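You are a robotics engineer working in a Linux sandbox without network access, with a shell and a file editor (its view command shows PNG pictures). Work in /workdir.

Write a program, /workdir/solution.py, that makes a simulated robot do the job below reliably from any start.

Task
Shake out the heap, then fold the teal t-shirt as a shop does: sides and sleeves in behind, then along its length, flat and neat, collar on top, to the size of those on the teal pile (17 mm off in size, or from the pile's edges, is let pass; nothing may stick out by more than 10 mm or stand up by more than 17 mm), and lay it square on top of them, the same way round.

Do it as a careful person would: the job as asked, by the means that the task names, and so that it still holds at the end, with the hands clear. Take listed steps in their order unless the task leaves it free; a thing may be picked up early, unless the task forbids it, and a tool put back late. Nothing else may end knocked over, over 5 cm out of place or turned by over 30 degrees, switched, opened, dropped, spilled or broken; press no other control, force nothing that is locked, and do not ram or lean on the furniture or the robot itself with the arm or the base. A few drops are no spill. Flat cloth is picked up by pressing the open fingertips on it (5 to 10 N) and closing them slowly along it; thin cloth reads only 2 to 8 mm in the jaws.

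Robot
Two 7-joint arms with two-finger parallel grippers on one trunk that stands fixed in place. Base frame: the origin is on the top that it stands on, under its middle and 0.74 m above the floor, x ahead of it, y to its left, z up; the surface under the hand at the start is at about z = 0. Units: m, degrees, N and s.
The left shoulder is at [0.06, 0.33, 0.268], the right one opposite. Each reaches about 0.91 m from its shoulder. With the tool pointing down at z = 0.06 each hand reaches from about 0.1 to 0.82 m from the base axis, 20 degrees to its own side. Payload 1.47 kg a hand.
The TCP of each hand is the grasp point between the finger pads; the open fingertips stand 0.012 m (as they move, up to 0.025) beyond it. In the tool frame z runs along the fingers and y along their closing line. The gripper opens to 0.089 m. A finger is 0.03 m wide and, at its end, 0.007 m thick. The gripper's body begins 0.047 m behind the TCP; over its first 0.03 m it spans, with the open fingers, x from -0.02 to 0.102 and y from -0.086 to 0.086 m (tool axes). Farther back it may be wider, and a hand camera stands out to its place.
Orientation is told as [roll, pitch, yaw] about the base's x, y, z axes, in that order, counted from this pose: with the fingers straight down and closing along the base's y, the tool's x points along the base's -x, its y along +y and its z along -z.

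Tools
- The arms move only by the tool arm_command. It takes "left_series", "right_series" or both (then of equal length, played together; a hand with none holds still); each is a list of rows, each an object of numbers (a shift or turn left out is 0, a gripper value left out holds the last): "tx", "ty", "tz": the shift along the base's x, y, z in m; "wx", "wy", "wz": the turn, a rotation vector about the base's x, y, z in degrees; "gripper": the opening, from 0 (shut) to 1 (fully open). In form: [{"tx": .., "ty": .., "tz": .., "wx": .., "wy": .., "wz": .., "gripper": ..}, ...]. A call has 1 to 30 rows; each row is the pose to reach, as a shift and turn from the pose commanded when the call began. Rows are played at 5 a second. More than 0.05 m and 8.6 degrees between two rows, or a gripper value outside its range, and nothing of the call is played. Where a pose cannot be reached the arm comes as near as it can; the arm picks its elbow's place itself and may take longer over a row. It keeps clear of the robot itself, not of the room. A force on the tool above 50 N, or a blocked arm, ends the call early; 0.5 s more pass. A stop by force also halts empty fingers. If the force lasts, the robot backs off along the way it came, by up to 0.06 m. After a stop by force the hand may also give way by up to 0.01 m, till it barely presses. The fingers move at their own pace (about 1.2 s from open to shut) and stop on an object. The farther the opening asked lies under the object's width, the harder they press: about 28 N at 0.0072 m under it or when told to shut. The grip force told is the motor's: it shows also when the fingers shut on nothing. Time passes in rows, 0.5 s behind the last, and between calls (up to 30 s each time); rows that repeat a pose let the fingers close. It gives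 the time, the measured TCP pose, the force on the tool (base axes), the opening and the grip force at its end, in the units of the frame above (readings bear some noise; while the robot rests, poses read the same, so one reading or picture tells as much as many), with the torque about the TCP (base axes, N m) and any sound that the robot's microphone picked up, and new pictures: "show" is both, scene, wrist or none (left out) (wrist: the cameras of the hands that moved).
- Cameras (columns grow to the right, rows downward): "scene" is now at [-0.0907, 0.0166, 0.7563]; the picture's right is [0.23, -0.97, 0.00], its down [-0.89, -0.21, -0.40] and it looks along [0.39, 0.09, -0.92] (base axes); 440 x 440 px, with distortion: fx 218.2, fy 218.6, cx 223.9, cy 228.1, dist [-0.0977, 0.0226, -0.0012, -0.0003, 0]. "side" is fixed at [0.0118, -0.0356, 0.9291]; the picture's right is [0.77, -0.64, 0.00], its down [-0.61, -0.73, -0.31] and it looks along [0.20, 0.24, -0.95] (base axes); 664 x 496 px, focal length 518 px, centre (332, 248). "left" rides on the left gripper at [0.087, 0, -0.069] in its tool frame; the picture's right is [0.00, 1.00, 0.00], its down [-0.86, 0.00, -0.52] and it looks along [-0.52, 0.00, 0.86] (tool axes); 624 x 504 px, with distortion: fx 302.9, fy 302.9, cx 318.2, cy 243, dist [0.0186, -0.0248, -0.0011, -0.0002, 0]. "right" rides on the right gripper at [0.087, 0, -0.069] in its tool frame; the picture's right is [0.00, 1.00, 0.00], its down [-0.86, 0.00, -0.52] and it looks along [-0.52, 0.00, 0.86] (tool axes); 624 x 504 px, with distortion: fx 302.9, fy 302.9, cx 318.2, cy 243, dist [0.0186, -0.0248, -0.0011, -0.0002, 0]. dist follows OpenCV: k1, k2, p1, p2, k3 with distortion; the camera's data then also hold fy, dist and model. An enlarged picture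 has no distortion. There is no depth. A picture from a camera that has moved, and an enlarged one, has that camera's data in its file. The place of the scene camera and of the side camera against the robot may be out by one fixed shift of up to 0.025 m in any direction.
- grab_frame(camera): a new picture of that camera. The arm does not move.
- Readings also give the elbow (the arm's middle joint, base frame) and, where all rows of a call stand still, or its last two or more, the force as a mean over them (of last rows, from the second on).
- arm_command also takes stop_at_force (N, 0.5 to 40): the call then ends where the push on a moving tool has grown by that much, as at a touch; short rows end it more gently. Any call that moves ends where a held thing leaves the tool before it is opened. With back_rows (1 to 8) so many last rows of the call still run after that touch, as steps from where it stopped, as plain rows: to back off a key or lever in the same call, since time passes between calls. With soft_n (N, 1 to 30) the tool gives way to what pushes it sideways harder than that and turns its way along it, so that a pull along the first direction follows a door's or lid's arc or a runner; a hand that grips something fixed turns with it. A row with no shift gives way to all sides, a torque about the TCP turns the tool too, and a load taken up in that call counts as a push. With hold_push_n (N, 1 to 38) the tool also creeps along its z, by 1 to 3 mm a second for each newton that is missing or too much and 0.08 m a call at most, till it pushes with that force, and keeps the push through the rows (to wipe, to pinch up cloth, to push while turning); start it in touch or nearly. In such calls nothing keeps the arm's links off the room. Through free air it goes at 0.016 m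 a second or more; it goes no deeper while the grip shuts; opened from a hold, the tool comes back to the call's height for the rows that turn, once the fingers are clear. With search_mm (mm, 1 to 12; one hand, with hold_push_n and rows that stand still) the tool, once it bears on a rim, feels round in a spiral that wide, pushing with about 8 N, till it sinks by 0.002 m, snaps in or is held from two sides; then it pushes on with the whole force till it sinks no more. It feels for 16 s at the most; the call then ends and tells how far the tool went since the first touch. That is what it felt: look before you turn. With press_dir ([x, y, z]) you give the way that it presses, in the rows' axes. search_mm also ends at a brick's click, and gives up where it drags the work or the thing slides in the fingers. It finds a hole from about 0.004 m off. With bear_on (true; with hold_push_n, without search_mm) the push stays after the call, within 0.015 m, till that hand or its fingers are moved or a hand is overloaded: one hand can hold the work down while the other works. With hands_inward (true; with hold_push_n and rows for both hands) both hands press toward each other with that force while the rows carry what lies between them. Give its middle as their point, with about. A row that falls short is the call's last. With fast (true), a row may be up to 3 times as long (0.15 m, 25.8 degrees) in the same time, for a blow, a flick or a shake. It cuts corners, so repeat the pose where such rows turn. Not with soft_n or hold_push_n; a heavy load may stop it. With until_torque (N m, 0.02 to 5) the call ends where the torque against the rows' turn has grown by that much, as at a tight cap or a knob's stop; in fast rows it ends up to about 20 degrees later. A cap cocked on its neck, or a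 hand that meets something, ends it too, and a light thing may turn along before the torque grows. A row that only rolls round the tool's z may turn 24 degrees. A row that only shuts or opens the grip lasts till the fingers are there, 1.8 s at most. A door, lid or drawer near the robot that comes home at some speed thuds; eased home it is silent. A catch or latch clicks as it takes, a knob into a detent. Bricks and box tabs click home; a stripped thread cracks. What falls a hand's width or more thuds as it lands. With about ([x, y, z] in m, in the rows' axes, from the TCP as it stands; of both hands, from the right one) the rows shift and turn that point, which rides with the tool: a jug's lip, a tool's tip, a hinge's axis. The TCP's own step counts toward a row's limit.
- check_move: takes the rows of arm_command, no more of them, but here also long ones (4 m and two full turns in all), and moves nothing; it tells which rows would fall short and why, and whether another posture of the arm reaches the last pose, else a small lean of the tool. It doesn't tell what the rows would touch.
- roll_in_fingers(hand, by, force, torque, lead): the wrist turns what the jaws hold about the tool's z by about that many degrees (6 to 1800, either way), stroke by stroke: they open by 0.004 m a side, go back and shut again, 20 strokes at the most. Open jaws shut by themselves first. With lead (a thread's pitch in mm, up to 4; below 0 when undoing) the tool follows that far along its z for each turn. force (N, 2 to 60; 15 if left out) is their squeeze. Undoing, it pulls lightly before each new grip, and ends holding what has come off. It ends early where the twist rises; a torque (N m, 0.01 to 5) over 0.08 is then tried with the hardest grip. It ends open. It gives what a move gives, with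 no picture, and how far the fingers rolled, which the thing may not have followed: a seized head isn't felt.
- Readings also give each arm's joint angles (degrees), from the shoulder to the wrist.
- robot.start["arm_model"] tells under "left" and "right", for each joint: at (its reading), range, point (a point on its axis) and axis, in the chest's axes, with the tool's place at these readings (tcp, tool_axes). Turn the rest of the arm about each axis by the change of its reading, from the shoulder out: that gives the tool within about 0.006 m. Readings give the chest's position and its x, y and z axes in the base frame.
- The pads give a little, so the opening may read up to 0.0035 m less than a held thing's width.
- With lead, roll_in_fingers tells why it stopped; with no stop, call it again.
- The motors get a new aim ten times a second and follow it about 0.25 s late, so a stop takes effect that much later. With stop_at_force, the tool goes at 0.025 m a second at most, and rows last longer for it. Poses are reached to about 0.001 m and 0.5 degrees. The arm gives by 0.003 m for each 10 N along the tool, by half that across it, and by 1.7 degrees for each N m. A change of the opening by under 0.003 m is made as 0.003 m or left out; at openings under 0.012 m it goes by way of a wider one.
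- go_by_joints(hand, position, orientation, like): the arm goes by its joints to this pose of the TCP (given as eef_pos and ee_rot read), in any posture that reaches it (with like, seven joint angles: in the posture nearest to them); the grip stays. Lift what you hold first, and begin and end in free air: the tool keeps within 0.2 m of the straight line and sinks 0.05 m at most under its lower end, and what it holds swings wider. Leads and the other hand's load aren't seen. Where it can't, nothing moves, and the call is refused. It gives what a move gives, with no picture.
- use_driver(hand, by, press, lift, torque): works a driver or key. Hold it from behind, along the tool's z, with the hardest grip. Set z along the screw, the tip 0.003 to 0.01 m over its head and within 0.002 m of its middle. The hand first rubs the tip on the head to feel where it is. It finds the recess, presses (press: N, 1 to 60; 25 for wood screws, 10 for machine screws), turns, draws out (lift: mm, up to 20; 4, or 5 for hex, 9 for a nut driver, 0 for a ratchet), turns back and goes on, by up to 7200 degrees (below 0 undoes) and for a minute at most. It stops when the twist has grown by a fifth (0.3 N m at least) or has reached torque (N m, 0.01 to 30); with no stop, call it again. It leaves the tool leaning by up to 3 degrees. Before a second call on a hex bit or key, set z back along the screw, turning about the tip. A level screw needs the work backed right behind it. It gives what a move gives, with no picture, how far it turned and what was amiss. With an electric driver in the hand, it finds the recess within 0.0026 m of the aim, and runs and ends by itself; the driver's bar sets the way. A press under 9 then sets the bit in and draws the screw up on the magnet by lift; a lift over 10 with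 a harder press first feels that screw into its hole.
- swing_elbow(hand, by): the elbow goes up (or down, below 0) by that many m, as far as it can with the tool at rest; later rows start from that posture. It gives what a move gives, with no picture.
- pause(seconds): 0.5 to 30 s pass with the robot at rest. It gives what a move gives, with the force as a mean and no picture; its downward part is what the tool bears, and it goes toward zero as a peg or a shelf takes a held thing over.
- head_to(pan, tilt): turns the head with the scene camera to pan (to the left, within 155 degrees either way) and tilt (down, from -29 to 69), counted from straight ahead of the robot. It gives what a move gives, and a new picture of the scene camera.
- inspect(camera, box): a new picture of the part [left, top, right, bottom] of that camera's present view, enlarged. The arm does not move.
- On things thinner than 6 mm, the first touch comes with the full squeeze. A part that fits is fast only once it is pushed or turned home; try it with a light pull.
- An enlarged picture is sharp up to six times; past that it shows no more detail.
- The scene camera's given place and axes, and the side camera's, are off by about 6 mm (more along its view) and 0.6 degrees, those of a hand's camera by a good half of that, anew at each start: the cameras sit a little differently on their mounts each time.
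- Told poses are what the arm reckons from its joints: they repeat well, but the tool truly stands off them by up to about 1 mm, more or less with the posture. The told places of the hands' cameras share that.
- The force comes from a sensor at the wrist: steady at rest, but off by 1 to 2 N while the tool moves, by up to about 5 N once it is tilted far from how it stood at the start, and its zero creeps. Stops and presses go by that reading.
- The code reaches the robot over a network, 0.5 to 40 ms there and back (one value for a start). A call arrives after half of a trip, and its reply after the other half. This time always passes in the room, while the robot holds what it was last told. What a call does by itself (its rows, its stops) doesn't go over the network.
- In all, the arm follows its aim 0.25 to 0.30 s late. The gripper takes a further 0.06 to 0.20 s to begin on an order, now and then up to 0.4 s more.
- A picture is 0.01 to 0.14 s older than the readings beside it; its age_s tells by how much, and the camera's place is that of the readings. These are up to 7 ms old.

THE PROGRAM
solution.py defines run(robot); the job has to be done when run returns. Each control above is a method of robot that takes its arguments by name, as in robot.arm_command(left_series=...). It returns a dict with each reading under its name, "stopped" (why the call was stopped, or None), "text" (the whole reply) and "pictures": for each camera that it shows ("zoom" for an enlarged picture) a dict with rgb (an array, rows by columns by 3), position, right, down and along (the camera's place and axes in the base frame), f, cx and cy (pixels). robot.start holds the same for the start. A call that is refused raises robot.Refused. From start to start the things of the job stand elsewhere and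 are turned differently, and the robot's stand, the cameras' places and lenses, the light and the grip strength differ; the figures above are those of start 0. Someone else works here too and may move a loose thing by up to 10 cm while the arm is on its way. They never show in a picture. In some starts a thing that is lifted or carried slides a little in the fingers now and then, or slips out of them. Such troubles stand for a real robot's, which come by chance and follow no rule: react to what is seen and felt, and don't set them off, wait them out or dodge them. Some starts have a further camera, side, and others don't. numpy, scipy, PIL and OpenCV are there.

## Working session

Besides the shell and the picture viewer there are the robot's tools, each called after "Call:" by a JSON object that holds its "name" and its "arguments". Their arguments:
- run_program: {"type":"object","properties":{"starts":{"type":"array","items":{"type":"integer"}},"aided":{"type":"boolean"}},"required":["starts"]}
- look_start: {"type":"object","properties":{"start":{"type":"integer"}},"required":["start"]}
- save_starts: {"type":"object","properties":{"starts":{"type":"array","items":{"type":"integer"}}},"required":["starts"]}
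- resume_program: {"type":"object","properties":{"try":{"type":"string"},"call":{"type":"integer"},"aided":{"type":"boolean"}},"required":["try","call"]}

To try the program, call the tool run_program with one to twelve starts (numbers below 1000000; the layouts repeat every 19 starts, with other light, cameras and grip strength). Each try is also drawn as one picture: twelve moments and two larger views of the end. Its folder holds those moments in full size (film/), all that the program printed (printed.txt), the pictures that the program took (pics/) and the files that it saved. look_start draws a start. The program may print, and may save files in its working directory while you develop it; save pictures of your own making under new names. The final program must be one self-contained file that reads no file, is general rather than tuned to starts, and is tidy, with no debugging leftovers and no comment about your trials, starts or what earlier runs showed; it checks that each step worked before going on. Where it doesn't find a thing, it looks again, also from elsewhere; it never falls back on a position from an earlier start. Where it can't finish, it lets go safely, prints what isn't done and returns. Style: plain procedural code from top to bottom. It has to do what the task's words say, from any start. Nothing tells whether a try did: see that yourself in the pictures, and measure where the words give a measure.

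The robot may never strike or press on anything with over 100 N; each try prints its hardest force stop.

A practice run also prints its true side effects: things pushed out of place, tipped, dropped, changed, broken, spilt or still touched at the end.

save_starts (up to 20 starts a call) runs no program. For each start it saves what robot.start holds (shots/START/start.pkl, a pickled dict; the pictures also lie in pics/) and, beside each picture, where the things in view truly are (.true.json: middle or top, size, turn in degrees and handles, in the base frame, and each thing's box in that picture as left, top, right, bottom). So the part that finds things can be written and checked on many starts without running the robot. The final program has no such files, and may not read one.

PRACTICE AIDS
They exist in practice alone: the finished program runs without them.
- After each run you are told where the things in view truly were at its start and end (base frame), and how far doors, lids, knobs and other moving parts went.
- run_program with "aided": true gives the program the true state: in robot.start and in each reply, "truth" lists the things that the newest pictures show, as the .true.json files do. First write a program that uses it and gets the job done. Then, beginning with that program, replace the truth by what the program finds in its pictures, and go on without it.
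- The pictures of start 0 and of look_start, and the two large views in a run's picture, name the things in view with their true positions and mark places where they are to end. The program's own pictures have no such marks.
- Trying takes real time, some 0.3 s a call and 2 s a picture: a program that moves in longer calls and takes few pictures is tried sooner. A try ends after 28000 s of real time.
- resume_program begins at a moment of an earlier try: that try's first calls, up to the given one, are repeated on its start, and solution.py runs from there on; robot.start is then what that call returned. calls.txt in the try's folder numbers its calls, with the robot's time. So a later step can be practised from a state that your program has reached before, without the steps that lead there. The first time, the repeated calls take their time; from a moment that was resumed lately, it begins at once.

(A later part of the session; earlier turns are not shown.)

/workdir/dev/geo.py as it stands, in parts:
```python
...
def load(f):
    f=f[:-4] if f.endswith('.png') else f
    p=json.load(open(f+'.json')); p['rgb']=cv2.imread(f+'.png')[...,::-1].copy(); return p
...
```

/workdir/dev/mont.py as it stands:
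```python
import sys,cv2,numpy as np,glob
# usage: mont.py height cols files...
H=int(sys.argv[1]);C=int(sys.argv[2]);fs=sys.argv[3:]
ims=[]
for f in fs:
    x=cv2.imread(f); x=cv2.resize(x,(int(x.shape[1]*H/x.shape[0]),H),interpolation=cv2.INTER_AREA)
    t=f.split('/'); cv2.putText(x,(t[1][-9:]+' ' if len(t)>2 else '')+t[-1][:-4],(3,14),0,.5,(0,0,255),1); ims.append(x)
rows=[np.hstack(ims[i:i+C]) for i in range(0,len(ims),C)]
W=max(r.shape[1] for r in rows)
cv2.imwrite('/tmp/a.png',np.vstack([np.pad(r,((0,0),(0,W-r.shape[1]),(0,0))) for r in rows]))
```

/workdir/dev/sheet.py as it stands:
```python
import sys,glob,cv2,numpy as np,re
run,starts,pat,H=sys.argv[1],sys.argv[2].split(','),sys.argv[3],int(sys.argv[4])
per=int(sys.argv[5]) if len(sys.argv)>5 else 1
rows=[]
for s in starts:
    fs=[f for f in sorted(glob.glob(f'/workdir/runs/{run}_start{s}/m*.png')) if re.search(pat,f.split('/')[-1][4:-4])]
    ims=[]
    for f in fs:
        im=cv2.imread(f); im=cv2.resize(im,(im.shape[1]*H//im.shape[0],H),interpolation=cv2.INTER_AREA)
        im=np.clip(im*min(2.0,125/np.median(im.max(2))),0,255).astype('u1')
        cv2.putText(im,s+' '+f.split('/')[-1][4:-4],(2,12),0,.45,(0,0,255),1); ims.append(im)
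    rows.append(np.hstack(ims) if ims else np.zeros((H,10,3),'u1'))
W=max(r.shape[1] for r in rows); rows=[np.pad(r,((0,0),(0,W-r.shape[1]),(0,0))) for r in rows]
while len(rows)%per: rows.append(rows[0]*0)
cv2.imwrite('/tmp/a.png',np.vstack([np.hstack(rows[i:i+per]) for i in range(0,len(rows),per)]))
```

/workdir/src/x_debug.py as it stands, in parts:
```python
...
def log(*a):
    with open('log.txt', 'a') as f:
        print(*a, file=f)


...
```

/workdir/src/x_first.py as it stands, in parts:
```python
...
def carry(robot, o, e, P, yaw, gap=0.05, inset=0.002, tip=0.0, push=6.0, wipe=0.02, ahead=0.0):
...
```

View /tmp/a.png

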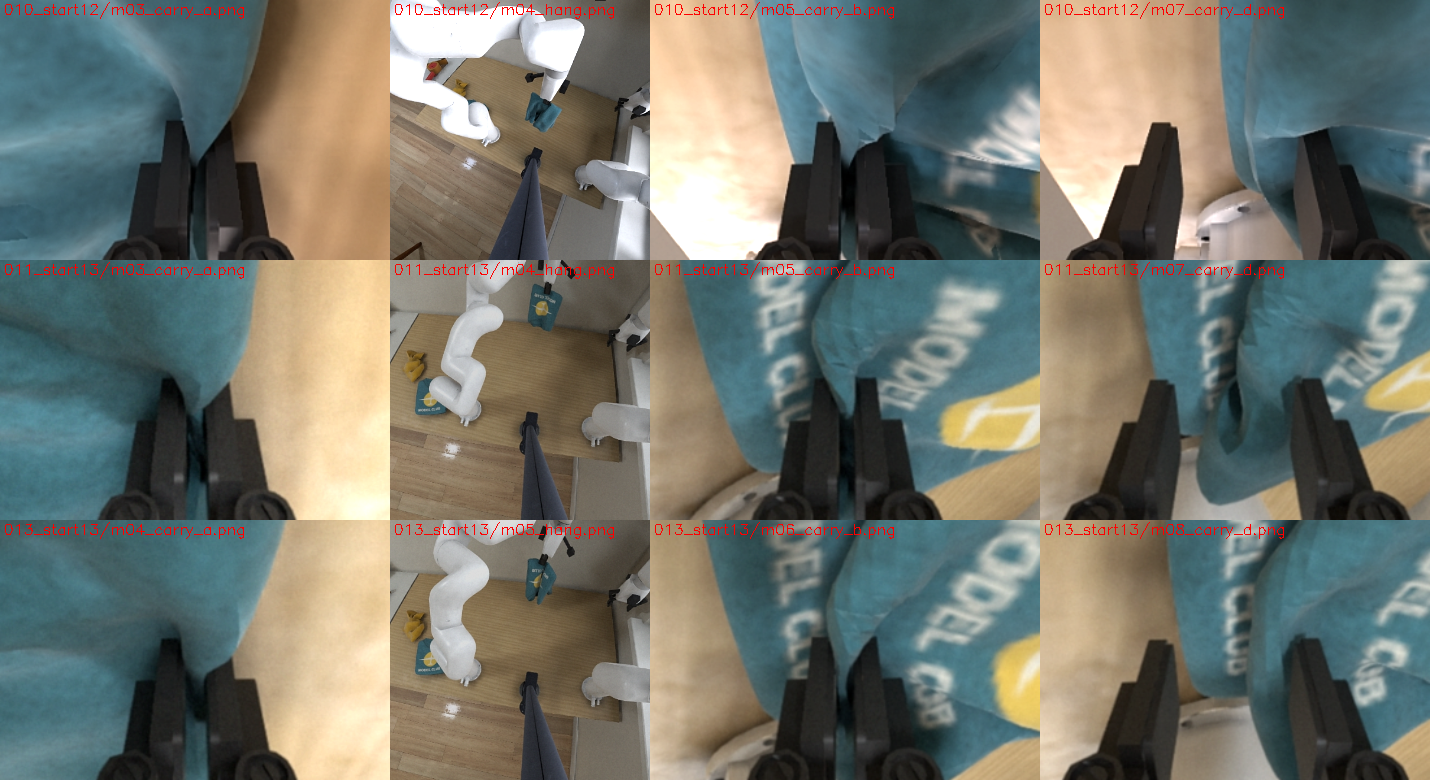

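```bash
cd /workdir
python3 dev/mont.py 300 5 $(for k in 0 1 2 3 4 5 6 7 8 9 10 11 12 13 14 15 16 17 18; do echo shots/$k/pics/000_scene.png; done); cat dev/geo.py
```

```text
import numpy as np, cv2
def project(p, P):
    P=np.asarray(P,float); d=P-np.asarray(p['position'])
    z=d@np.asarray(p['along']); zz=np.maximum(z,1e-3); x=d@np.asarray(p['right'])/zz; y=d@np.asarray(p['down'])/zz
    r2=x*x+y*y
    if p.get('dist') is not None:
        k1,k2,p1,p2,k3=p['dist']; s=1+k1*r2+k2*r2*r2+k3*r2**3
        x,y=x*s+2*p1*x*y+p2*(r2+2*x*x), y*s+p1*(r2+2*y*y)+2*p2*x*y
    u=p['f']*x+p['cx']; v=p.get('fy',p['f'])*y+p['cy']
    bad=(z<0.01)|(r2>3.2)
    return np.where(bad,-1e4,u),np.where(bad,-1e4,v)
def top(p,x0,x1,y0,y1,res,z=0.0,grid=True):
    xs=np.arange(x1,x0,-res); ys=np.arange(y1,y0,-res)
    X,Y=np.meshgrid(xs,ys,indexing='ij')
    u,v=project(p,np.stack([X,Y,0*X+z],-1))
    im=cv2.remap(p['rgb'],u.astype('f4'),v.astype('f4'),cv2.INTER_LINEAR)[...,::-1].copy()
    if grid:
        o=im.copy()
        for x in np.arange(np.ceil(x0*10),x1*10)/10:
            r=int(round((x1-x)/res)); cv2.line(o,(0,r),(im.shape[1],r),(255,255,255),1); cv2.putText(im,'%.1f'%x,(0,r-2),0,.4,(0,0,255),1);cv2.putText(o,'%.1f'%x,(0,r-2),0,.4,(0,0,255),1)
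        for y in np.arange(np.ceil(y0*10),y1*10)/10:
            c=int(round((y1-y)/res)); cv2.line(o,(c,0),(c,im.shape[0]),(255,255,255),1); cv2.putText(im,'%.1f'%y,(c+2,10),0,.4,(0,0,255),1);cv2.putText(o,'%.1f'%y,(c+2,10),0,.4,(0,0,255),1)
        im=cv2.addWeighted(im,.75,o,.25,0)
    return im
import json
def load(f):
    f=f[:-4] if f.endswith('.png') else f
    p=json.load(open(f+'.json')); p['rgb']=cv2.imread(f+'.png')[...,::-1].copy(); return p
def ray(p,u,v):
    K=np.array([[p['f'],0,p['cx']],[0,p.get('fy',p['f']),p['cy']],[0,0,1]])
    x=cv2.undistortPointsIter(np.array([[[u,v]]],float),K,np.array(p.get('dist',[0]*5),float),None,None,(3,50,1e-9))[0,0]
    return x[0]*np.array(p['right'])+x[1]*np.array(p['down'])+np.array(p['along'])
def ground(p,u,v,z=0):
    d=ray(p,u,v); o=np.array(p['position']); return o+d*(z-o[2])/d[2]
```

View /tmp/a.png

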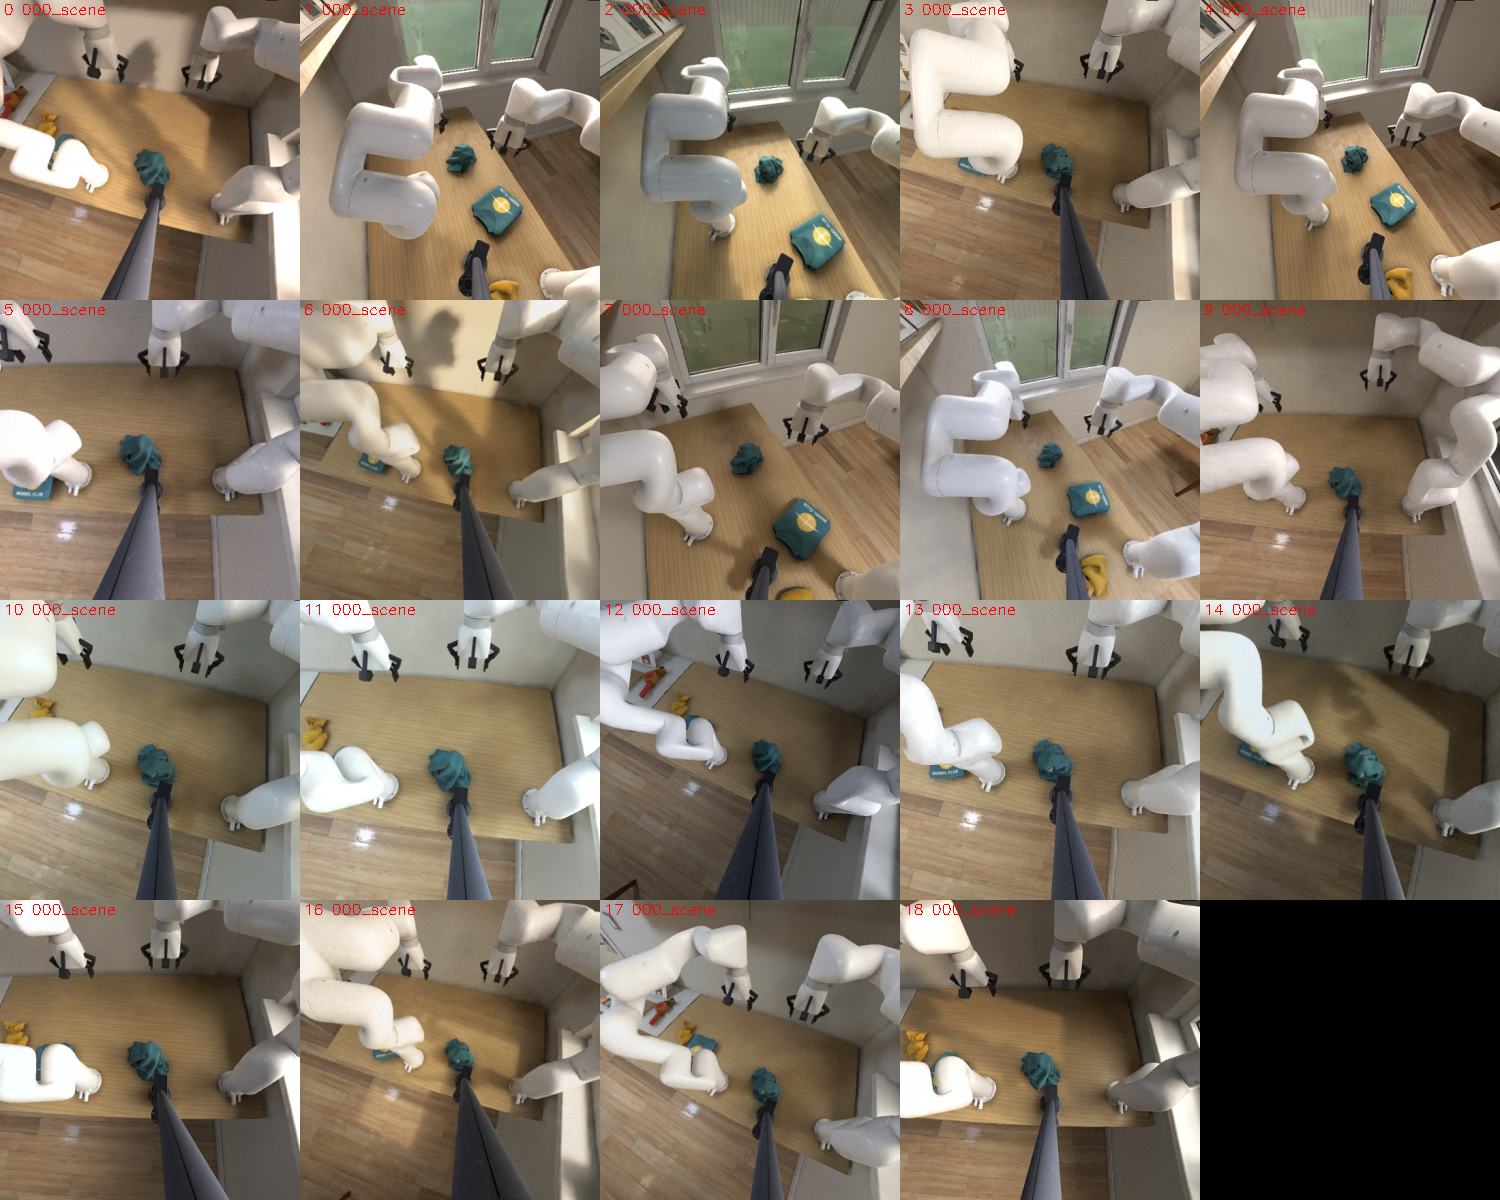

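```bash
cd /workdir; cat > dev/t_table.py <<'E'
import pickle,sys
exec(open('src/a_body.py').read()); exec(open('src/x_see.py').read())
ims=[]
for k in (0,1,2,5,7,8,9,12,14,16):
    st=pickle.load(open(f'shots/{k}/start.pkl','rb')); pic=st['pictures']['scene']
    if k==0: print({a:(type(b),np.shape(b)) for a,b in pic.items()}, list(st))
    rgb=cv2.GaussianBlur(pic['rgb'].astype(np.float32),(0,0),1.0)+3
    l=np.log(rgb); c=np.dstack([l[...,0]-l[...,2], l[...,1]-(l[...,0]*0.6+l[...,2]*0.4)])
    a=cv2.applyColorMap(np.clip(c[...,0]*200,0,255).astype('u1'),cv2.COLORMAP_JET)
    b=cv2.applyColorMap(np.clip(c[...,1]*900+100,0,255).astype('u1'),cv2.COLORMAP_JET)
    ims.append(np.vstack([cv2.resize(x,(280,280)) for x in (a,b)]))
cv2.imwrite('/tmp/a.png',np.vstack([np.hstack(ims[:5]),np.hstack(ims[5:])]))
E
python3 dev/t_table.py
```

```text
{'position': (<class 'numpy.ndarray'>, (3,)), 'right': (<class 'numpy.ndarray'>, (3,)), 'down': (<class 'numpy.ndarray'>, (3,)), 'along': (<class 'numpy.ndarray'>, (3,)), 'f': (<class 'float'>, ()), 'cx': (<class 'float'>, ()), 'cy': (<class 'float'>, ()), 'fy': (<class 'float'>, ()), 'dist': (<class 'numpy.ndarray'>, (5,)), 'model': (<class 'str'>, ()), 'age_s': (<class 'float'>, ()), 'rgb': (<class 'numpy.ndarray'>, (440, 440, 3))} ['stopped', 'text', 'time', 'left_eef_pos', 'left_ee_rot', 'left_wrist_force', 'left_ft_torque', 'left_finger_gap', 'left_grasp_force', 'left_joint angles', 'left_elbow', 'right_eef_pos', 'right_ee_rot', 'right_wrist_force', 'right_ft_torque', 'right_finger_gap', 'right_grasp_force', 'right_joint angles', 'right_elbow', 'chest position', 'chest axes', 'head pan, tilt', 'pictures', 'arm_model']
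```

View /tmp/a.png

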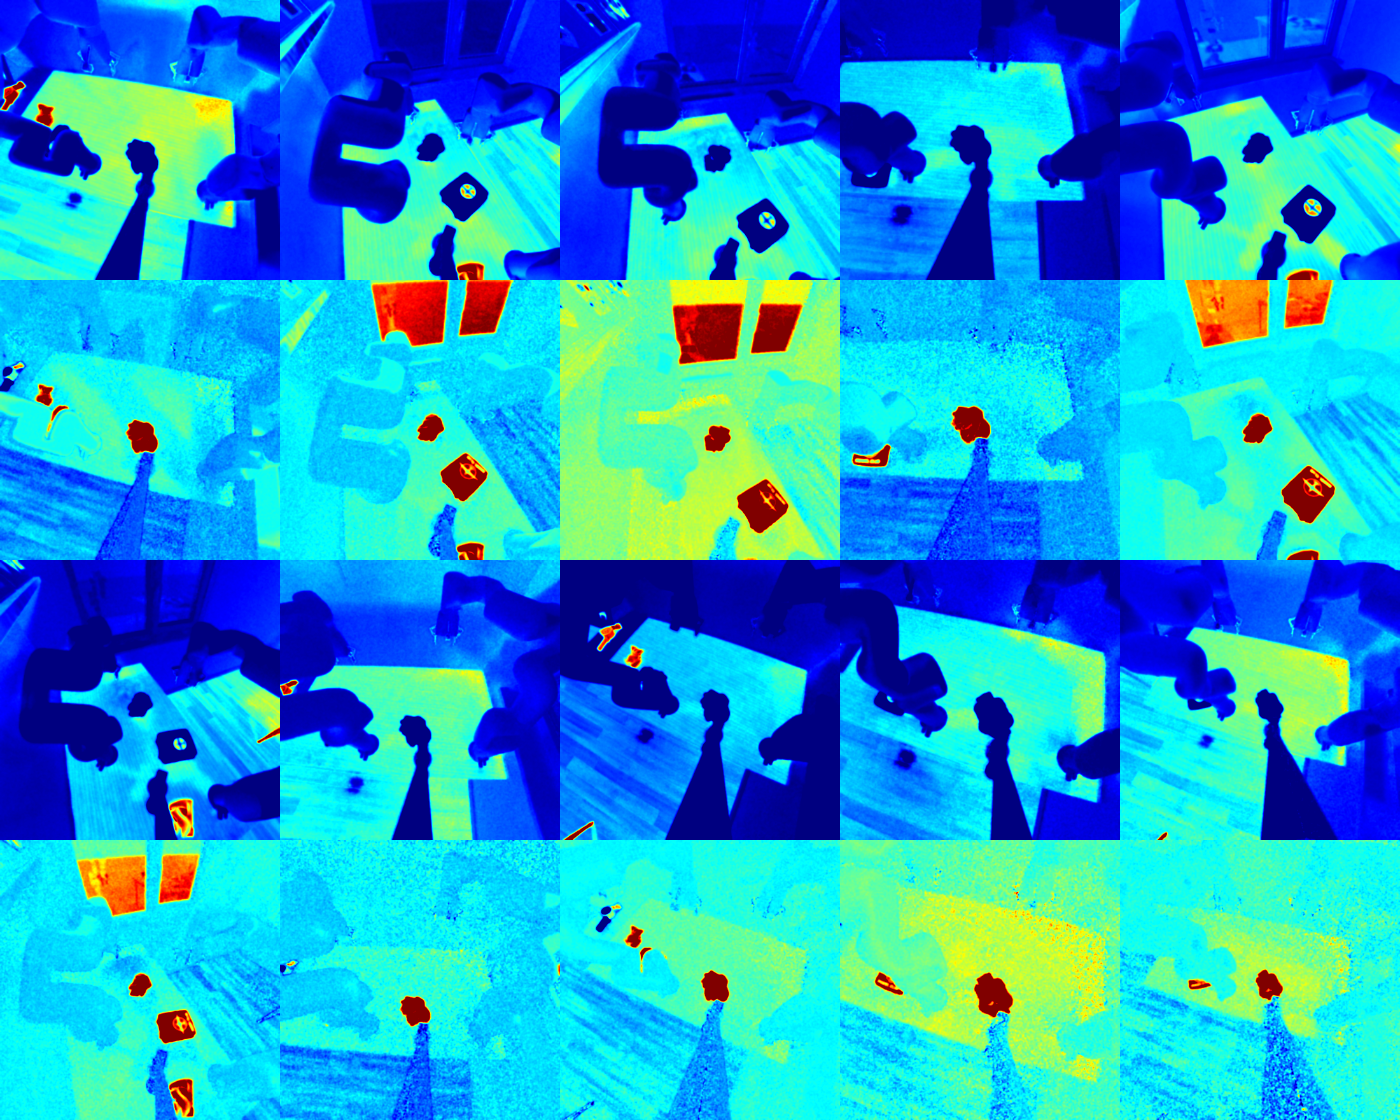

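```bash
cd /workdir; cat runs/009_start12/calls.txt | cut -c1-110 | grep -n -i "grab" | head -30; ls runs/009_start12/pics | grep png | tr '\n' ' '; cat > dev/t_flapview.py <<'E'
import sys,glob,json; sys.path.insert(0,'dev'); import geo,cv2,numpy as np
ims=[]
for k in (0,3,5,6,9,10,11,12,13,14):
    fs=sorted(glob.glob(f'runs/009_start{k}/pics/*_left.png'))
    p=geo.load(fs[2]); 
    im=geo.top(p,0.15,0.72,-0.29,0.29,0.0016,0.004,False).astype(np.float32)
    g=np.log(im.mean(2)+3); m=(im[...,0]>im[...,2])
    g=np.clip((g-np.median(g[m]))*260+128,0,255).astype('u1')
    cv2.putText(g,str(k),(3,14),0,.5,0,1); ims.append(g)
cv2.imwrite('/tmp/a.png',np.vstack([np.hstack(ims[:4]),np.hstack(ims[4:8]),np.hstack(ims[6:])]))
E
python3 dev/t_flapview.py
```

```text
3:3 7.4 s grab_frame
10:10 23.1 s grab_frame
27:27 53.5 s grab_frame
34:34 66.1 s grab_frame
36:36 69.5 s grab_frame
38:38 71.0 s grab_frame
41:41 75.4 s grab_frame
47:47 88.7 s grab_frame
49:49 92.7 s grab_frame
51:51 94.3 s grab_frame
54:54 100.0 s grab_frame
64:64 126.3 s grab_frame
71:71 137.0 s grab_frame
73:73 142.0 s grab_frame
75:75 143.6 s grab_frame
78:78 149.3 s grab_frame
000_left.png 000_right.png 000_scene.png 000_side.png 004_left.png 013_right.png 034_left.png 043_left.png 045_left.png 047_left.png 051_left.png 059_left.png 061_left.png 064_left.png 068_left.png 081_left.png 089_left.png 092_left.png 094_left.png 097_left.png 
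```

View /tmp/a.png

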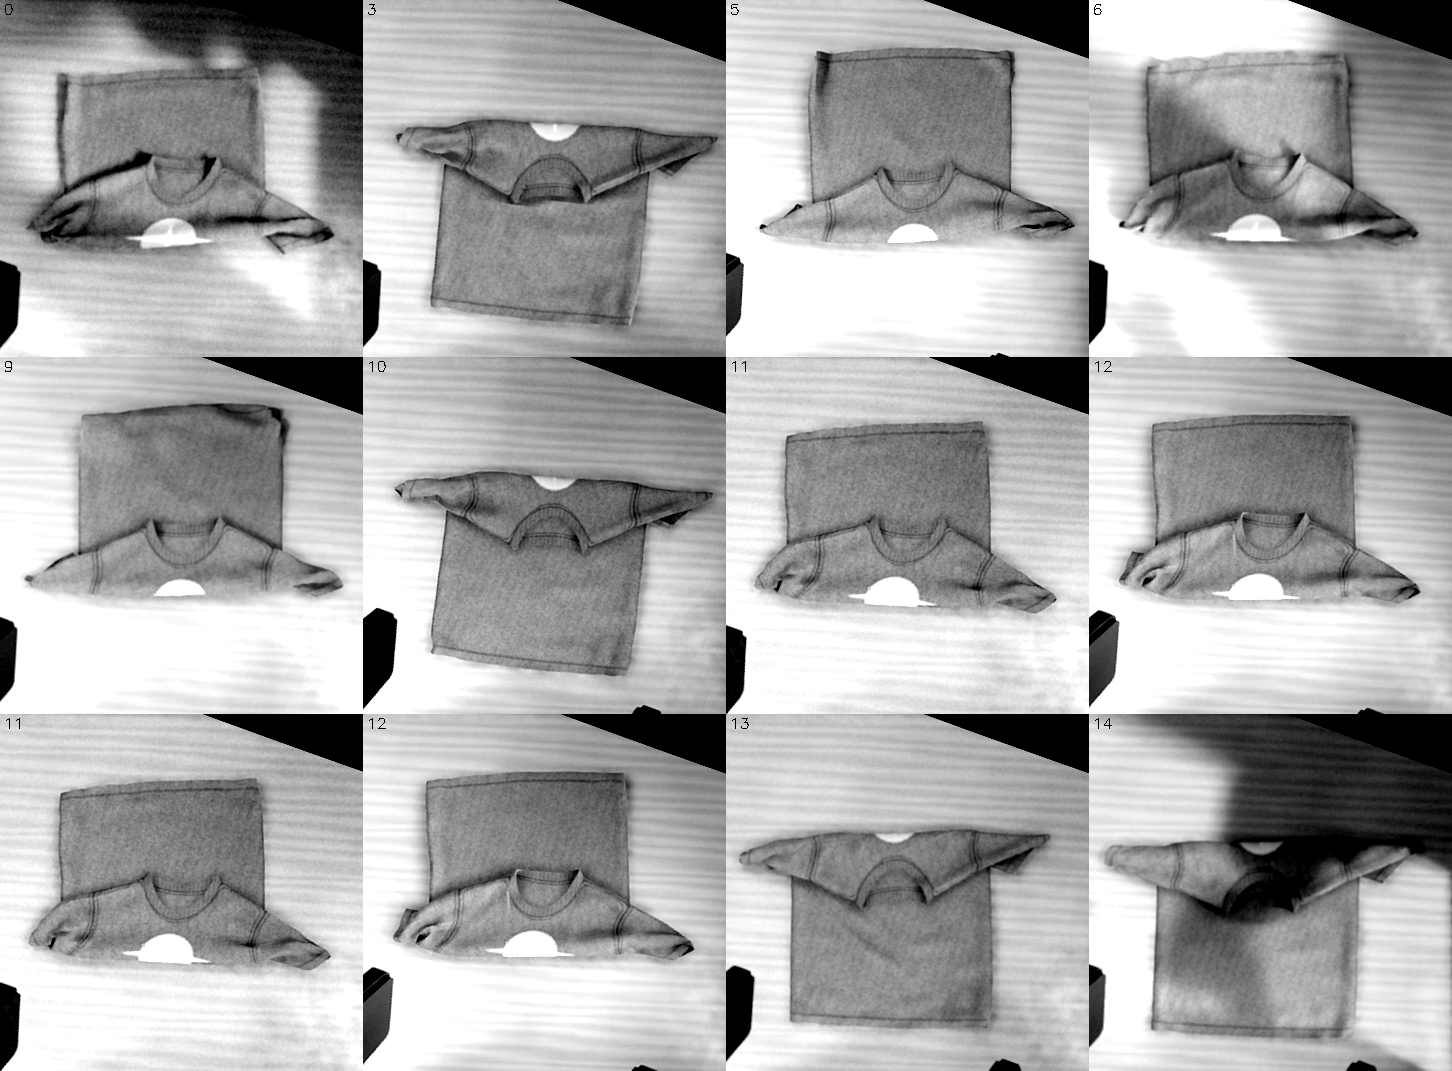

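```bash
cd /workdir; python3 dev/sheet.py 009 5,6,12,13,14 '^(flap|side|len)$' 290 1; grep -h "pinched\|room\|strip" runs/009_start13/log.txt | cut -c1-230
```

```text
pinched t 13.7 real 38 | l [0.256, 0.114, 0.028] F[-0.1, -0.4, 2.8] gap 0.0027 q[39, -6, 8, 164, 2, 22, 72]
pinched t 30.6 real 219 | r [0.118, 0.102, 0.029] F[0.4, -1.0, 5.1] gap 0.004 q[37, 23, 41, 130, -12, 38, 60]
flap room 0.024 {'left': ([88.0, 0.0, 0.0], [88.0, 0.0, 0.0]), 'right': ([-92.0, -0.0, 0.0], [-92.0, -0.0, 0.0])}
pinched t 65.1 real 486 | l [0.449, 0.104, 0.03] F[1.0, -0.5, 4.9] gap 0.0036 q[25, 16, 4, 133, -2, 29, 120] | r [0.442, -0.066, 0.029] F[0.7, -0.6, 4.6] gap 0.0023 q[10, 20, 23, 129, -15, 32, 138]
side room 0.026 {'left': ([-6.0, 10.0, -1.0], [-6.0, 10.0, -1.0]), 'right': ([-6.0, 0.0, 0.0], [-6.0, 0.0, 0.0])}
pinched t 87.5 real 600 | l [0.604, 0.244, 0.029] F[-0.1, -1.1, 4.3] gap 0.0023 q[30, 29, -20, 118, 21, 24, -12] | r [0.294, 0.2, 0.027] F[-0.2, -0.3, 5.0] gap 0.0021 q[33, 43, 38, 99, -34, 48, 93]
side room 0.03 {'left': ([-6.0, 0.0, -0.0], [-6.0, 0.0, -0.0]), 'right': ([-6.0, 0.0, -0.0], [-6.0, 0.0, -0.0])}
pinched t 113.8 real 713 | l [0.263, -0.113, 0.027] F[0.5, 1.1, 5.5] gap 0.0021 q[55, 22, 9, 124, -6, 33, 64] | r [0.555, -0.208, 0.027] F[-0.6, 0.8, 3.5] gap 0.0036 q[-8, 27, 22, 119, -17, 35, 31]
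strip -0.008 0.425 width 0.173 0.181
len room 0.006 {'left': ([84.0, -2.0, -20.0], [84.0, -2.0, -20.0]), 'right': ([84.0, 2.0, 20.0], [84.0, 2.0, 20.0])}
pinched t 135.3 real 810 | l [0.263, 0.113, 0.032] F[1.0, -0.7, 7.0] gap 0.0027 q[50, -8, -3, 167, 64, 16, 69] | r [0.252, 0.007, 0.032] F[0.6, 0.3, 4.2] gap 0.0032 q[35, 6, 31, 153, 66, 2, -83]
```

View /tmp/a.png

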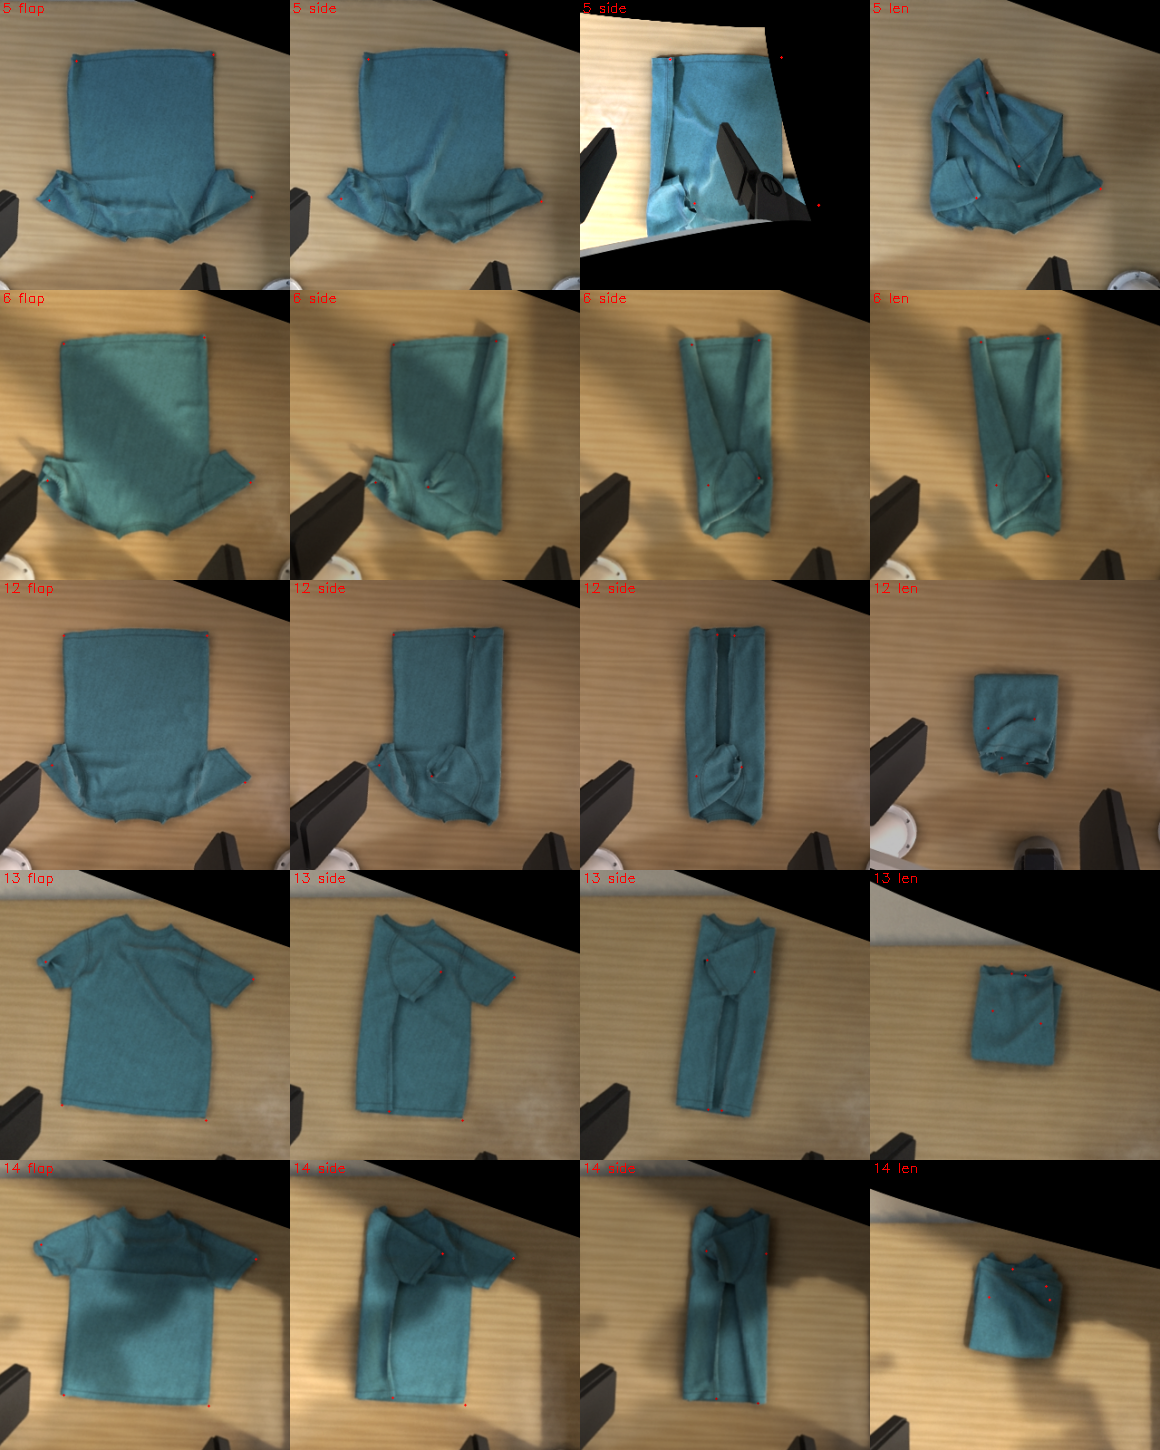

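```bash
cd /workdir; sed -n '/^def trial/,$p' runs/009_start13/solution.py; for k in 0 3 5 6 9 10 11 12 13 14; do echo == $k; grep -h "pinched\|>>" runs/009_start$k/log.txt | sed -e 's/q\[[^]]*\]//g; s/real [0-9]*//; s/\[0\.[^]]*\] F\[[^,]*,[^,]*,/F/g' | cut -c1-140 | tail -n +3 | tr '\n' ';' ; echo; done; python3 dev/mont.py 504 2 runs/009_start12/pics/051_left.png runs/011_start13/pics/$(ls runs/011_start13/pics | grep left.png | tail -1)
```

```text
def trial(robot):
    begin(robot); k = which(robot)
    C, o = first_lay(robot, 1 if k in (3, 10, 13, 14, 16, 17) else -1)
    kw = {0: dict(), 5: dict(tip=20), 6: dict(inset=0.0, gap=0.03), 9: dict(inset=0.012, gap=0.024), 11: dict(rise=0.35), 12: dict(rise=0.9, wipe=0.0),
          3: dict(), 10: dict(inset=0.002, gap=0.024, push=7), 13: dict(rise=0.35, inset=0.003, gap=0.03), 14: dict(open_to=0.012, wipe=0.035)}[k]
    o = flap(robot, C, **kw)
    fr = frame()
    o = side(robot, C, o, fr, 1, **kw)
    o = side(robot, C, o, frame()[:0] or fr, -1, z1=0.012, peek=False, **kw)
    o = length(robot, C, o, fr, **kw)
    tell('end')
== 0
pinched t 66.9  | l F 4.1] gap 0.0023  | r F 4.9] gap 0.0033 ;pinched t 94.7  | l F 3.2] gap 0.0023  | r F 10.2] gap 0.002 ;   >> 98.9 stopped in row 14 (right hand): the force on the tool passed its limit at 57 N (the readings are from after the stop) (hand on th;   >> 103.3 stopped in row 5 (right hand): the force on the tool passed its limit at 50 N (the readings are from after the stop) (hand on th;   >> 105.0 stopped in row 5 (left hand): the force on the tool passed its limit at 67 N (the readings are from after the stop) (hand on the;   >> 108.1 stopped in row 10 (left hand): the arm was blocked (hand on the other arm); the commanded pose is now the measured one;   >> 109.7 right hand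 out of reach, approached as far as the arm can: row 5 (row 5: the arm would meet the other arm; short by 0.006 m and ;   >> 110.4 stopped in row 2 (left hand): the arm was blocked (hand on the other arm); the commanded pose is now the measured one;pinched t 119.7  | l F 2.4] gap 0.002  | r F 3.1] gap 0.0026 ;   >> 122.5 stopped in row 11 (right hand): the force on the tool passed its limit at 55 N (the readings are from after the stop) (hand on t;   >> 123.6 stopped in row 3 (left hand): the force on the tool passed its limit at 77 N (the readings are from after the stop) (hand on the;   >> 127.0 left hand out of reach, approached as far as the arm can: row 14 (row 14: joint 6, 7 at its end (1 is at the shoulder); short by;   >> 128.0 left hand out of reach, approached as far as the arm can: row 2 (row 2: joint 6, 7 at its end (1 is at the shoulder); short by 0;   >> 134.4 right hand out of reach, approached as far as the arm can: row 19 (row 19: the arm would meet the other arm; short by 0.043 m an;   >> 136.7 right hand out of reach, approached as far as the arm can: row 1 (row 1: the arm would meet the other arm; short by 0.011 m and ;pinched t 145.1  | l F 1.2] gap 0.004  | r F 4.9] gap 0.004 ;   >> 146.7 left hand out of reach, approached as far as the arm can: row 5 (row 5: the arm is stretched; short by 0.016 m and 0.0 degrees);   >> 148.0 left hand out of reach, approached as far as the arm can: row 1 (row 1: the arm is stretched; short by 0.013 m and 0.0 degrees);   >> 148.8 left hand out of reach, approached as far as the arm can: row 1 (row 1: the arm is stretched; short by 0.032 m and 0.0 degrees);   >> 152.1 left hand out of reach, approached as far as the arm can: row 13 (row 13: joint 5, 7 at its end (1 is at the shoulder); short by;
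== 3
pinched t 68.5  | l F 3.6] gap 0.0032  | r F 2.6] gap 0.0 ;pinched t 92.2  | l F 5.1] gap 0.0028  | r F 5.1] gap 0.0012 ;pinched t 112.0  | l F 4.7] gap 0.0024  | r F 3.6] gap 0.002 ;pinched t 131.9  | l F 5.3] gap 0.0024  | r F 3.1] gap 0.0032 ;
== 5
pinched t 69.2  | l F 3.8] gap 0.0024  | r F 4.1] gap 0.0032 ;   >> 85.3 left hand out of reach, approached as far as the arm can: row 9 (row 9: the arm is stretched; short by 0.026 m and 1.0 degrees);   >> 86.2 left hand out of reach, approached as far as the arm can: row 1 (row 1: the arm is stretched; short by 0.043 m and 2.0 degrees);   >> 87.1 left hand out of reach, approached as far as the arm can: row 1 (row 1: the arm is stretched; short by 0.036 m and 1.0 degrees);   >> 88.7 left hand out of reach, approached as far as the arm can: row 1 (row 1: the arm is stretched; short by 0.03 m and 1.0 degrees);   >> 89.5 left hand out of reach, approached as far as the arm can: row 1 (row 1: the arm is stretched; short by 0.033 m and 1.0 degrees);   >> 90.3 left hand out of reach, approached as far as the arm can: row 1 (row 1: the arm is stretched; short by 0.036 m and 1.0 degrees);pinched t 91.7  | l F -0.3] gap 0.0  | r F 0.0] gap 0.0 ;   >> 92.5 left hand out of reach, approached as far as the arm can: row 1 (row 1: the arm is stretched; short by 0.041 m and 2.0 degrees);pinched t 114.9  | l F 5.0] gap 0.0028  | r F 4.5] gap 0.0024 ;   >> 117.4 left hand out of reach, approached as far as the arm can: row 8 (row 8: the arm is stretched; short by 0.004 m and 0.0 degrees);   >> 118.7 left hand out of reach, approached as far as the arm can: row 1 (row 1: the arm is stretched; short by 0.01 m and 1.0 degrees);   >> 119.5 left hand out of reach, approached as far as the arm can: row 1 (row 1: the arm is stretched; short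 by 0.023 m and 3.0 degrees);   >> 121.2 left hand out of reach, approached as far as the arm can: row 4 (row 4: the arm would meet the other arm; short by 0.015 m and 1;   >> 125.0 left hand out of reach, approached as far as the arm can: row 14 (row 14: the arm is stretched; short by 0.007 m and 6.0 degrees;   >> 127.9 left hand out of reach, approached as far as the arm can: row 9 (row 9: the arm is stretched; short by 0.005 m and 1.0 degrees);   >> 129.3 left hand out of reach, approached as far as the arm can: row 2 (row 2: the arm is stretched; short by 0.01 m and 1.0 degrees);   >> 130.0 left hand out of reach, approached as far as the arm can: row 1 (row 1: the arm is stretched; short by 0.009 m and 1.0 degrees);   >> 131.8 left hand out of reach, approached as far as the arm can: row 1 (row 1: the arm is stretched; short by 0.008 m and 1.0 degrees);   >> 132.9 left hand out of reach, approached as far as the arm can: row 2 (row 2: the arm is stretched; short by 0.014 m and 1.0 degrees);pinched t 134.3  | l F -0.2] gap 0.0  | r F 12.7] gap 0.002 ;
== 6
pinched t 71.6  | l F 4.2] gap 0.0043  | r F 4.9] gap 0.0031 ;pinched t 91.1  | l F 5.0] gap 0.0025  | r F 5.1] gap 0.0 ;pinched t 114.6  | l F 4.1] gap 0.0  | r F 5.5] gap 0.0031 ;pinched t 135.6  | l F 3.7] gap 0.0  | r F 4.9] gap 0.0 ;   >> 136.9 stopped in row 4 (left hand): the held thing left the tool; the commanded pose is now the measured one;
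== 9
pinched t 68.4  | l F 2.2] gap 0.002  | r F 5.2] gap 0.0048 ;   >> 69.8 stopped in row 3 (left hand): the held thing left the tool; the commanded pose is now the measured one;pinched t 90.3  | l F 3.5] gap 0.0  | r F 4.0] gap 0.0024 ;pinched t 119.4  | l F 2.9] gap 0.0043  | r F 5.1] gap 0.0041 ;pinched t 146.9  | l F 4.1] gap 0.0024  | r F 4.4] gap 0.0 ;
== 10
pinched t 68.2  | l F 6.0] gap 0.0032  | r F 6.4] gap 0.002 ;pinched t 89.0  | l F 6.7] gap 0.002  | r F 4.8] gap 0.0 ;pinched t 107.3  | l F 5.8] gap 0.002  | r F 6.0] gap 0.0016 ;pinched t 128.7  | l F 8.5] gap 0.0029  | r F 9.0] gap 0.0032 ;
== 11
pinched t 64.4  | l F 2.6] gap 0.0016  | r F 2.7] gap 0.0044 ;pinched t 83.7  | l F 4.5] gap 0.0024  | r F 4.9] gap 0.0024 ;pinched t 107.7  | l F 3.9] gap 0.0024  | r F 3.5] gap 0.0024 ;pinched t 131.3  | l F 3.4] gap 0.0028  | r F 5.0] gap 0.0028 ;
== 12
pinched t 66.1  | l F 3.8] gap 0.0029  | r F 4.8] gap 0.0043 ;pinched t 88.7  | l F 4.7] gap 0.0035  | r F 3.3] gap 0.0023 ;pinched t 115.7  | l F 3.2] gap 0.002  | r F 2.7] gap 0.0029 ;pinched t 137.0  | l F 4.4] gap 0.0003  | r F 4.6] gap 0.002 ;
== 13
pinched t 65.1  | l F 4.9] gap 0.0036  | r F 4.6] gap 0.0023 ;pinched t 87.5  | l F 4.3] gap 0.0023  | r F 5.0] gap 0.0021 ;pinched t 113.8  | l F 5.5] gap 0.0021  | r F 3.5] gap 0.0036 ;pinched t 135.3  | l F 7.0] gap 0.0027  | r F 4.2] gap 0.0032 ;
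== 14
pinched t 66.8  | l F 4.5] gap 0.0036  | r F 5.2] gap 0.0056 ;pinched t 88.5  | l F 4.2] gap 0.0024  | r F 3.3] gap 0.0019 ;pinched t 110.2  | l F 4.1] gap 0.0  | r F 4.0] gap 0.0019 ;pinched t 136.8  | l F 4.2] gap 0.0032  | r F 0.4] gap 0.0016 ;   >> 150.2 the right forearm leant on something, up to 63 N / stopped in row 16 (right hand): the arm was blocked (forearm on something out;
```

View /tmp/a.png

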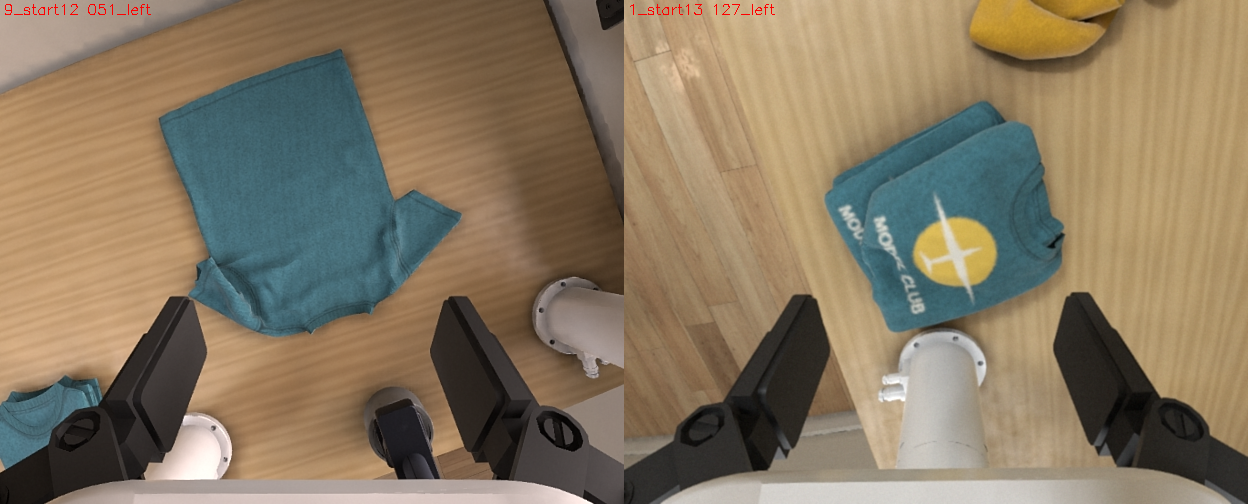

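```bash
cd /workdir; tail -12 runs/009_start14/log.txt | cut -c1-330; tail -8 runs/009_start14/calls.txt | cut -c1-200; cat runs/009_start14/printed.txt | tail -5 | cut -c1-300; python3 - <<'E'
import pickle,numpy as np
st=pickle.load(open('shots/14/start.pkl','rb'))
m=st['arm_model']['right']; print(m.keys()); print(m['range']); print(np.round(m['point'],3))
E
```

```text
    truth {'centre': [0.457, 0.011, 0.009], 'corners': [[0.229, -0.067, 0.003], [0.633, -0.077, 0.013], [0.652, 0.059, 0.002], [0.237, 0.11, 0.002]], 'top_z': 0.034, 'own_corners': [[0.23, -0.047, 0.007], [0.239, 0.044, 0.01], [0.559, -0.066, 0.016], [0.566, 0.066, 0.016]], 'lies_open': 0.48, 'neck': [0.636, 0.007, 0.003]}
strip -0.004 0.421 width 0.185 0.19
len room 0.009 {'left': ([86.0, 0.0, 0.0], [86.0, 0.0, 0.0]), 'right': ([-94.0, 1.0, 10.0], [-94.0, -0.0, 0.0])}
   press {'left': (np.float64(0.7), np.float64(0.006)), 'right': (np.float64(0.5), np.float64(0.006))}
   press {'left': (np.float64(2.6), np.float64(0.0034)), 'right': (np.float64(1.9), np.float64(0.0023))}
   press {'left': (np.float64(4.7), np.float64(0.002)), 'right': (np.float64(7.9), np.float64(0.0004))}
   press {'left': (np.float64(4.7), np.float64(0.0018)), 'right': (np.float64(3.3), np.float64(0.0022))}
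pinched t 136.8 real 824 | l [0.247, 0.087, 0.028] F[0.5, -1.1, 4.2] gap 0.0032 q[28, -4, 25, 162, 5, 21, 134] | r [0.239, -0.021, 0.03] F[-0.3, 0.1, 0.4] gap 0.0016 q[-36, -12, 102, 155, 53, 19, 111]
over t 141.8 real 853 | l [0.612, 0.059, 0.041] F[-0.5, -1.2, 1.3] gap 0.0032 q[18, 41, 8, 90, -7, 48, 116] | r [0.604, -0.059, 0.041] F[0.1, 1.4, -0.3] gap 0.0016 q[-5, 47, 40, 91, -36, 54, 141]
   >> 150.2 the right forearm leant on something, up to 63 N / stopped in row 16 (right hand): the arm was blocked (forearm on something outside); the commanded pose is now the measured one
    truth {'centre': [0.531, 0.004, 0.014], 'corners': [[0.431, -0.074, 0.018], [0.631, -0.077, 0.006], [0.641, 0.076, 0.008], [0.447, 0.1, 0.022]], 'top_z': 0.05, 'own_corners': [[0.589, -0.06, 0.02], [0.628, 0.014, 0.006], [0.56, -0.067, 0.01], [0.566, 0.066, 0.015]], 'lies_open': 0.26, 'neck': [0.636, 0.008, 0.004]}
end t 150.2 real 877 | l [0.295, 0.027, 0.382] F[-0.2, -0.1, 0.1] gap 0.0888 q[37, -39, 18, 134, -5, 59, 40] | r [0.435, -0.349, 0.217] F[0.0, -0.1, -0.4] gap 0.0888 q[-119, 38, 125, 138, -36, 65, 34]
72 136.9 s grab_frame
73 141.8 s arm_command
74 141.8 s grab_frame
75 143.4 s arm_command
76 143.5 s grab_frame
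77 145.5 s arm_command
78 150.2 s arm_command
79 150.2 s grab_frame
dict_keys(['at', 'range', 'point', 'axis', 'slides', 'tcp', 'tool_axes'])
[[-175.0, 175.0], [-116.0, 118.0], [-175.0, 175.0], [-3.0, 181.0], [-175.0, 175.0], [-95.0, 178.0], [-175.0, 175.0]]
[[ 0.06  -0.33   0.   ]
 [ 0.06  -0.33   0.   ]
 [ 0.105 -0.305  0.288]
 [ 0.144 -0.271  0.28 ]
 [ 0.406 -0.039  0.262]
 [ 0.406 -0.039  0.262]
 [ 0.463  0.012  0.166]]
```

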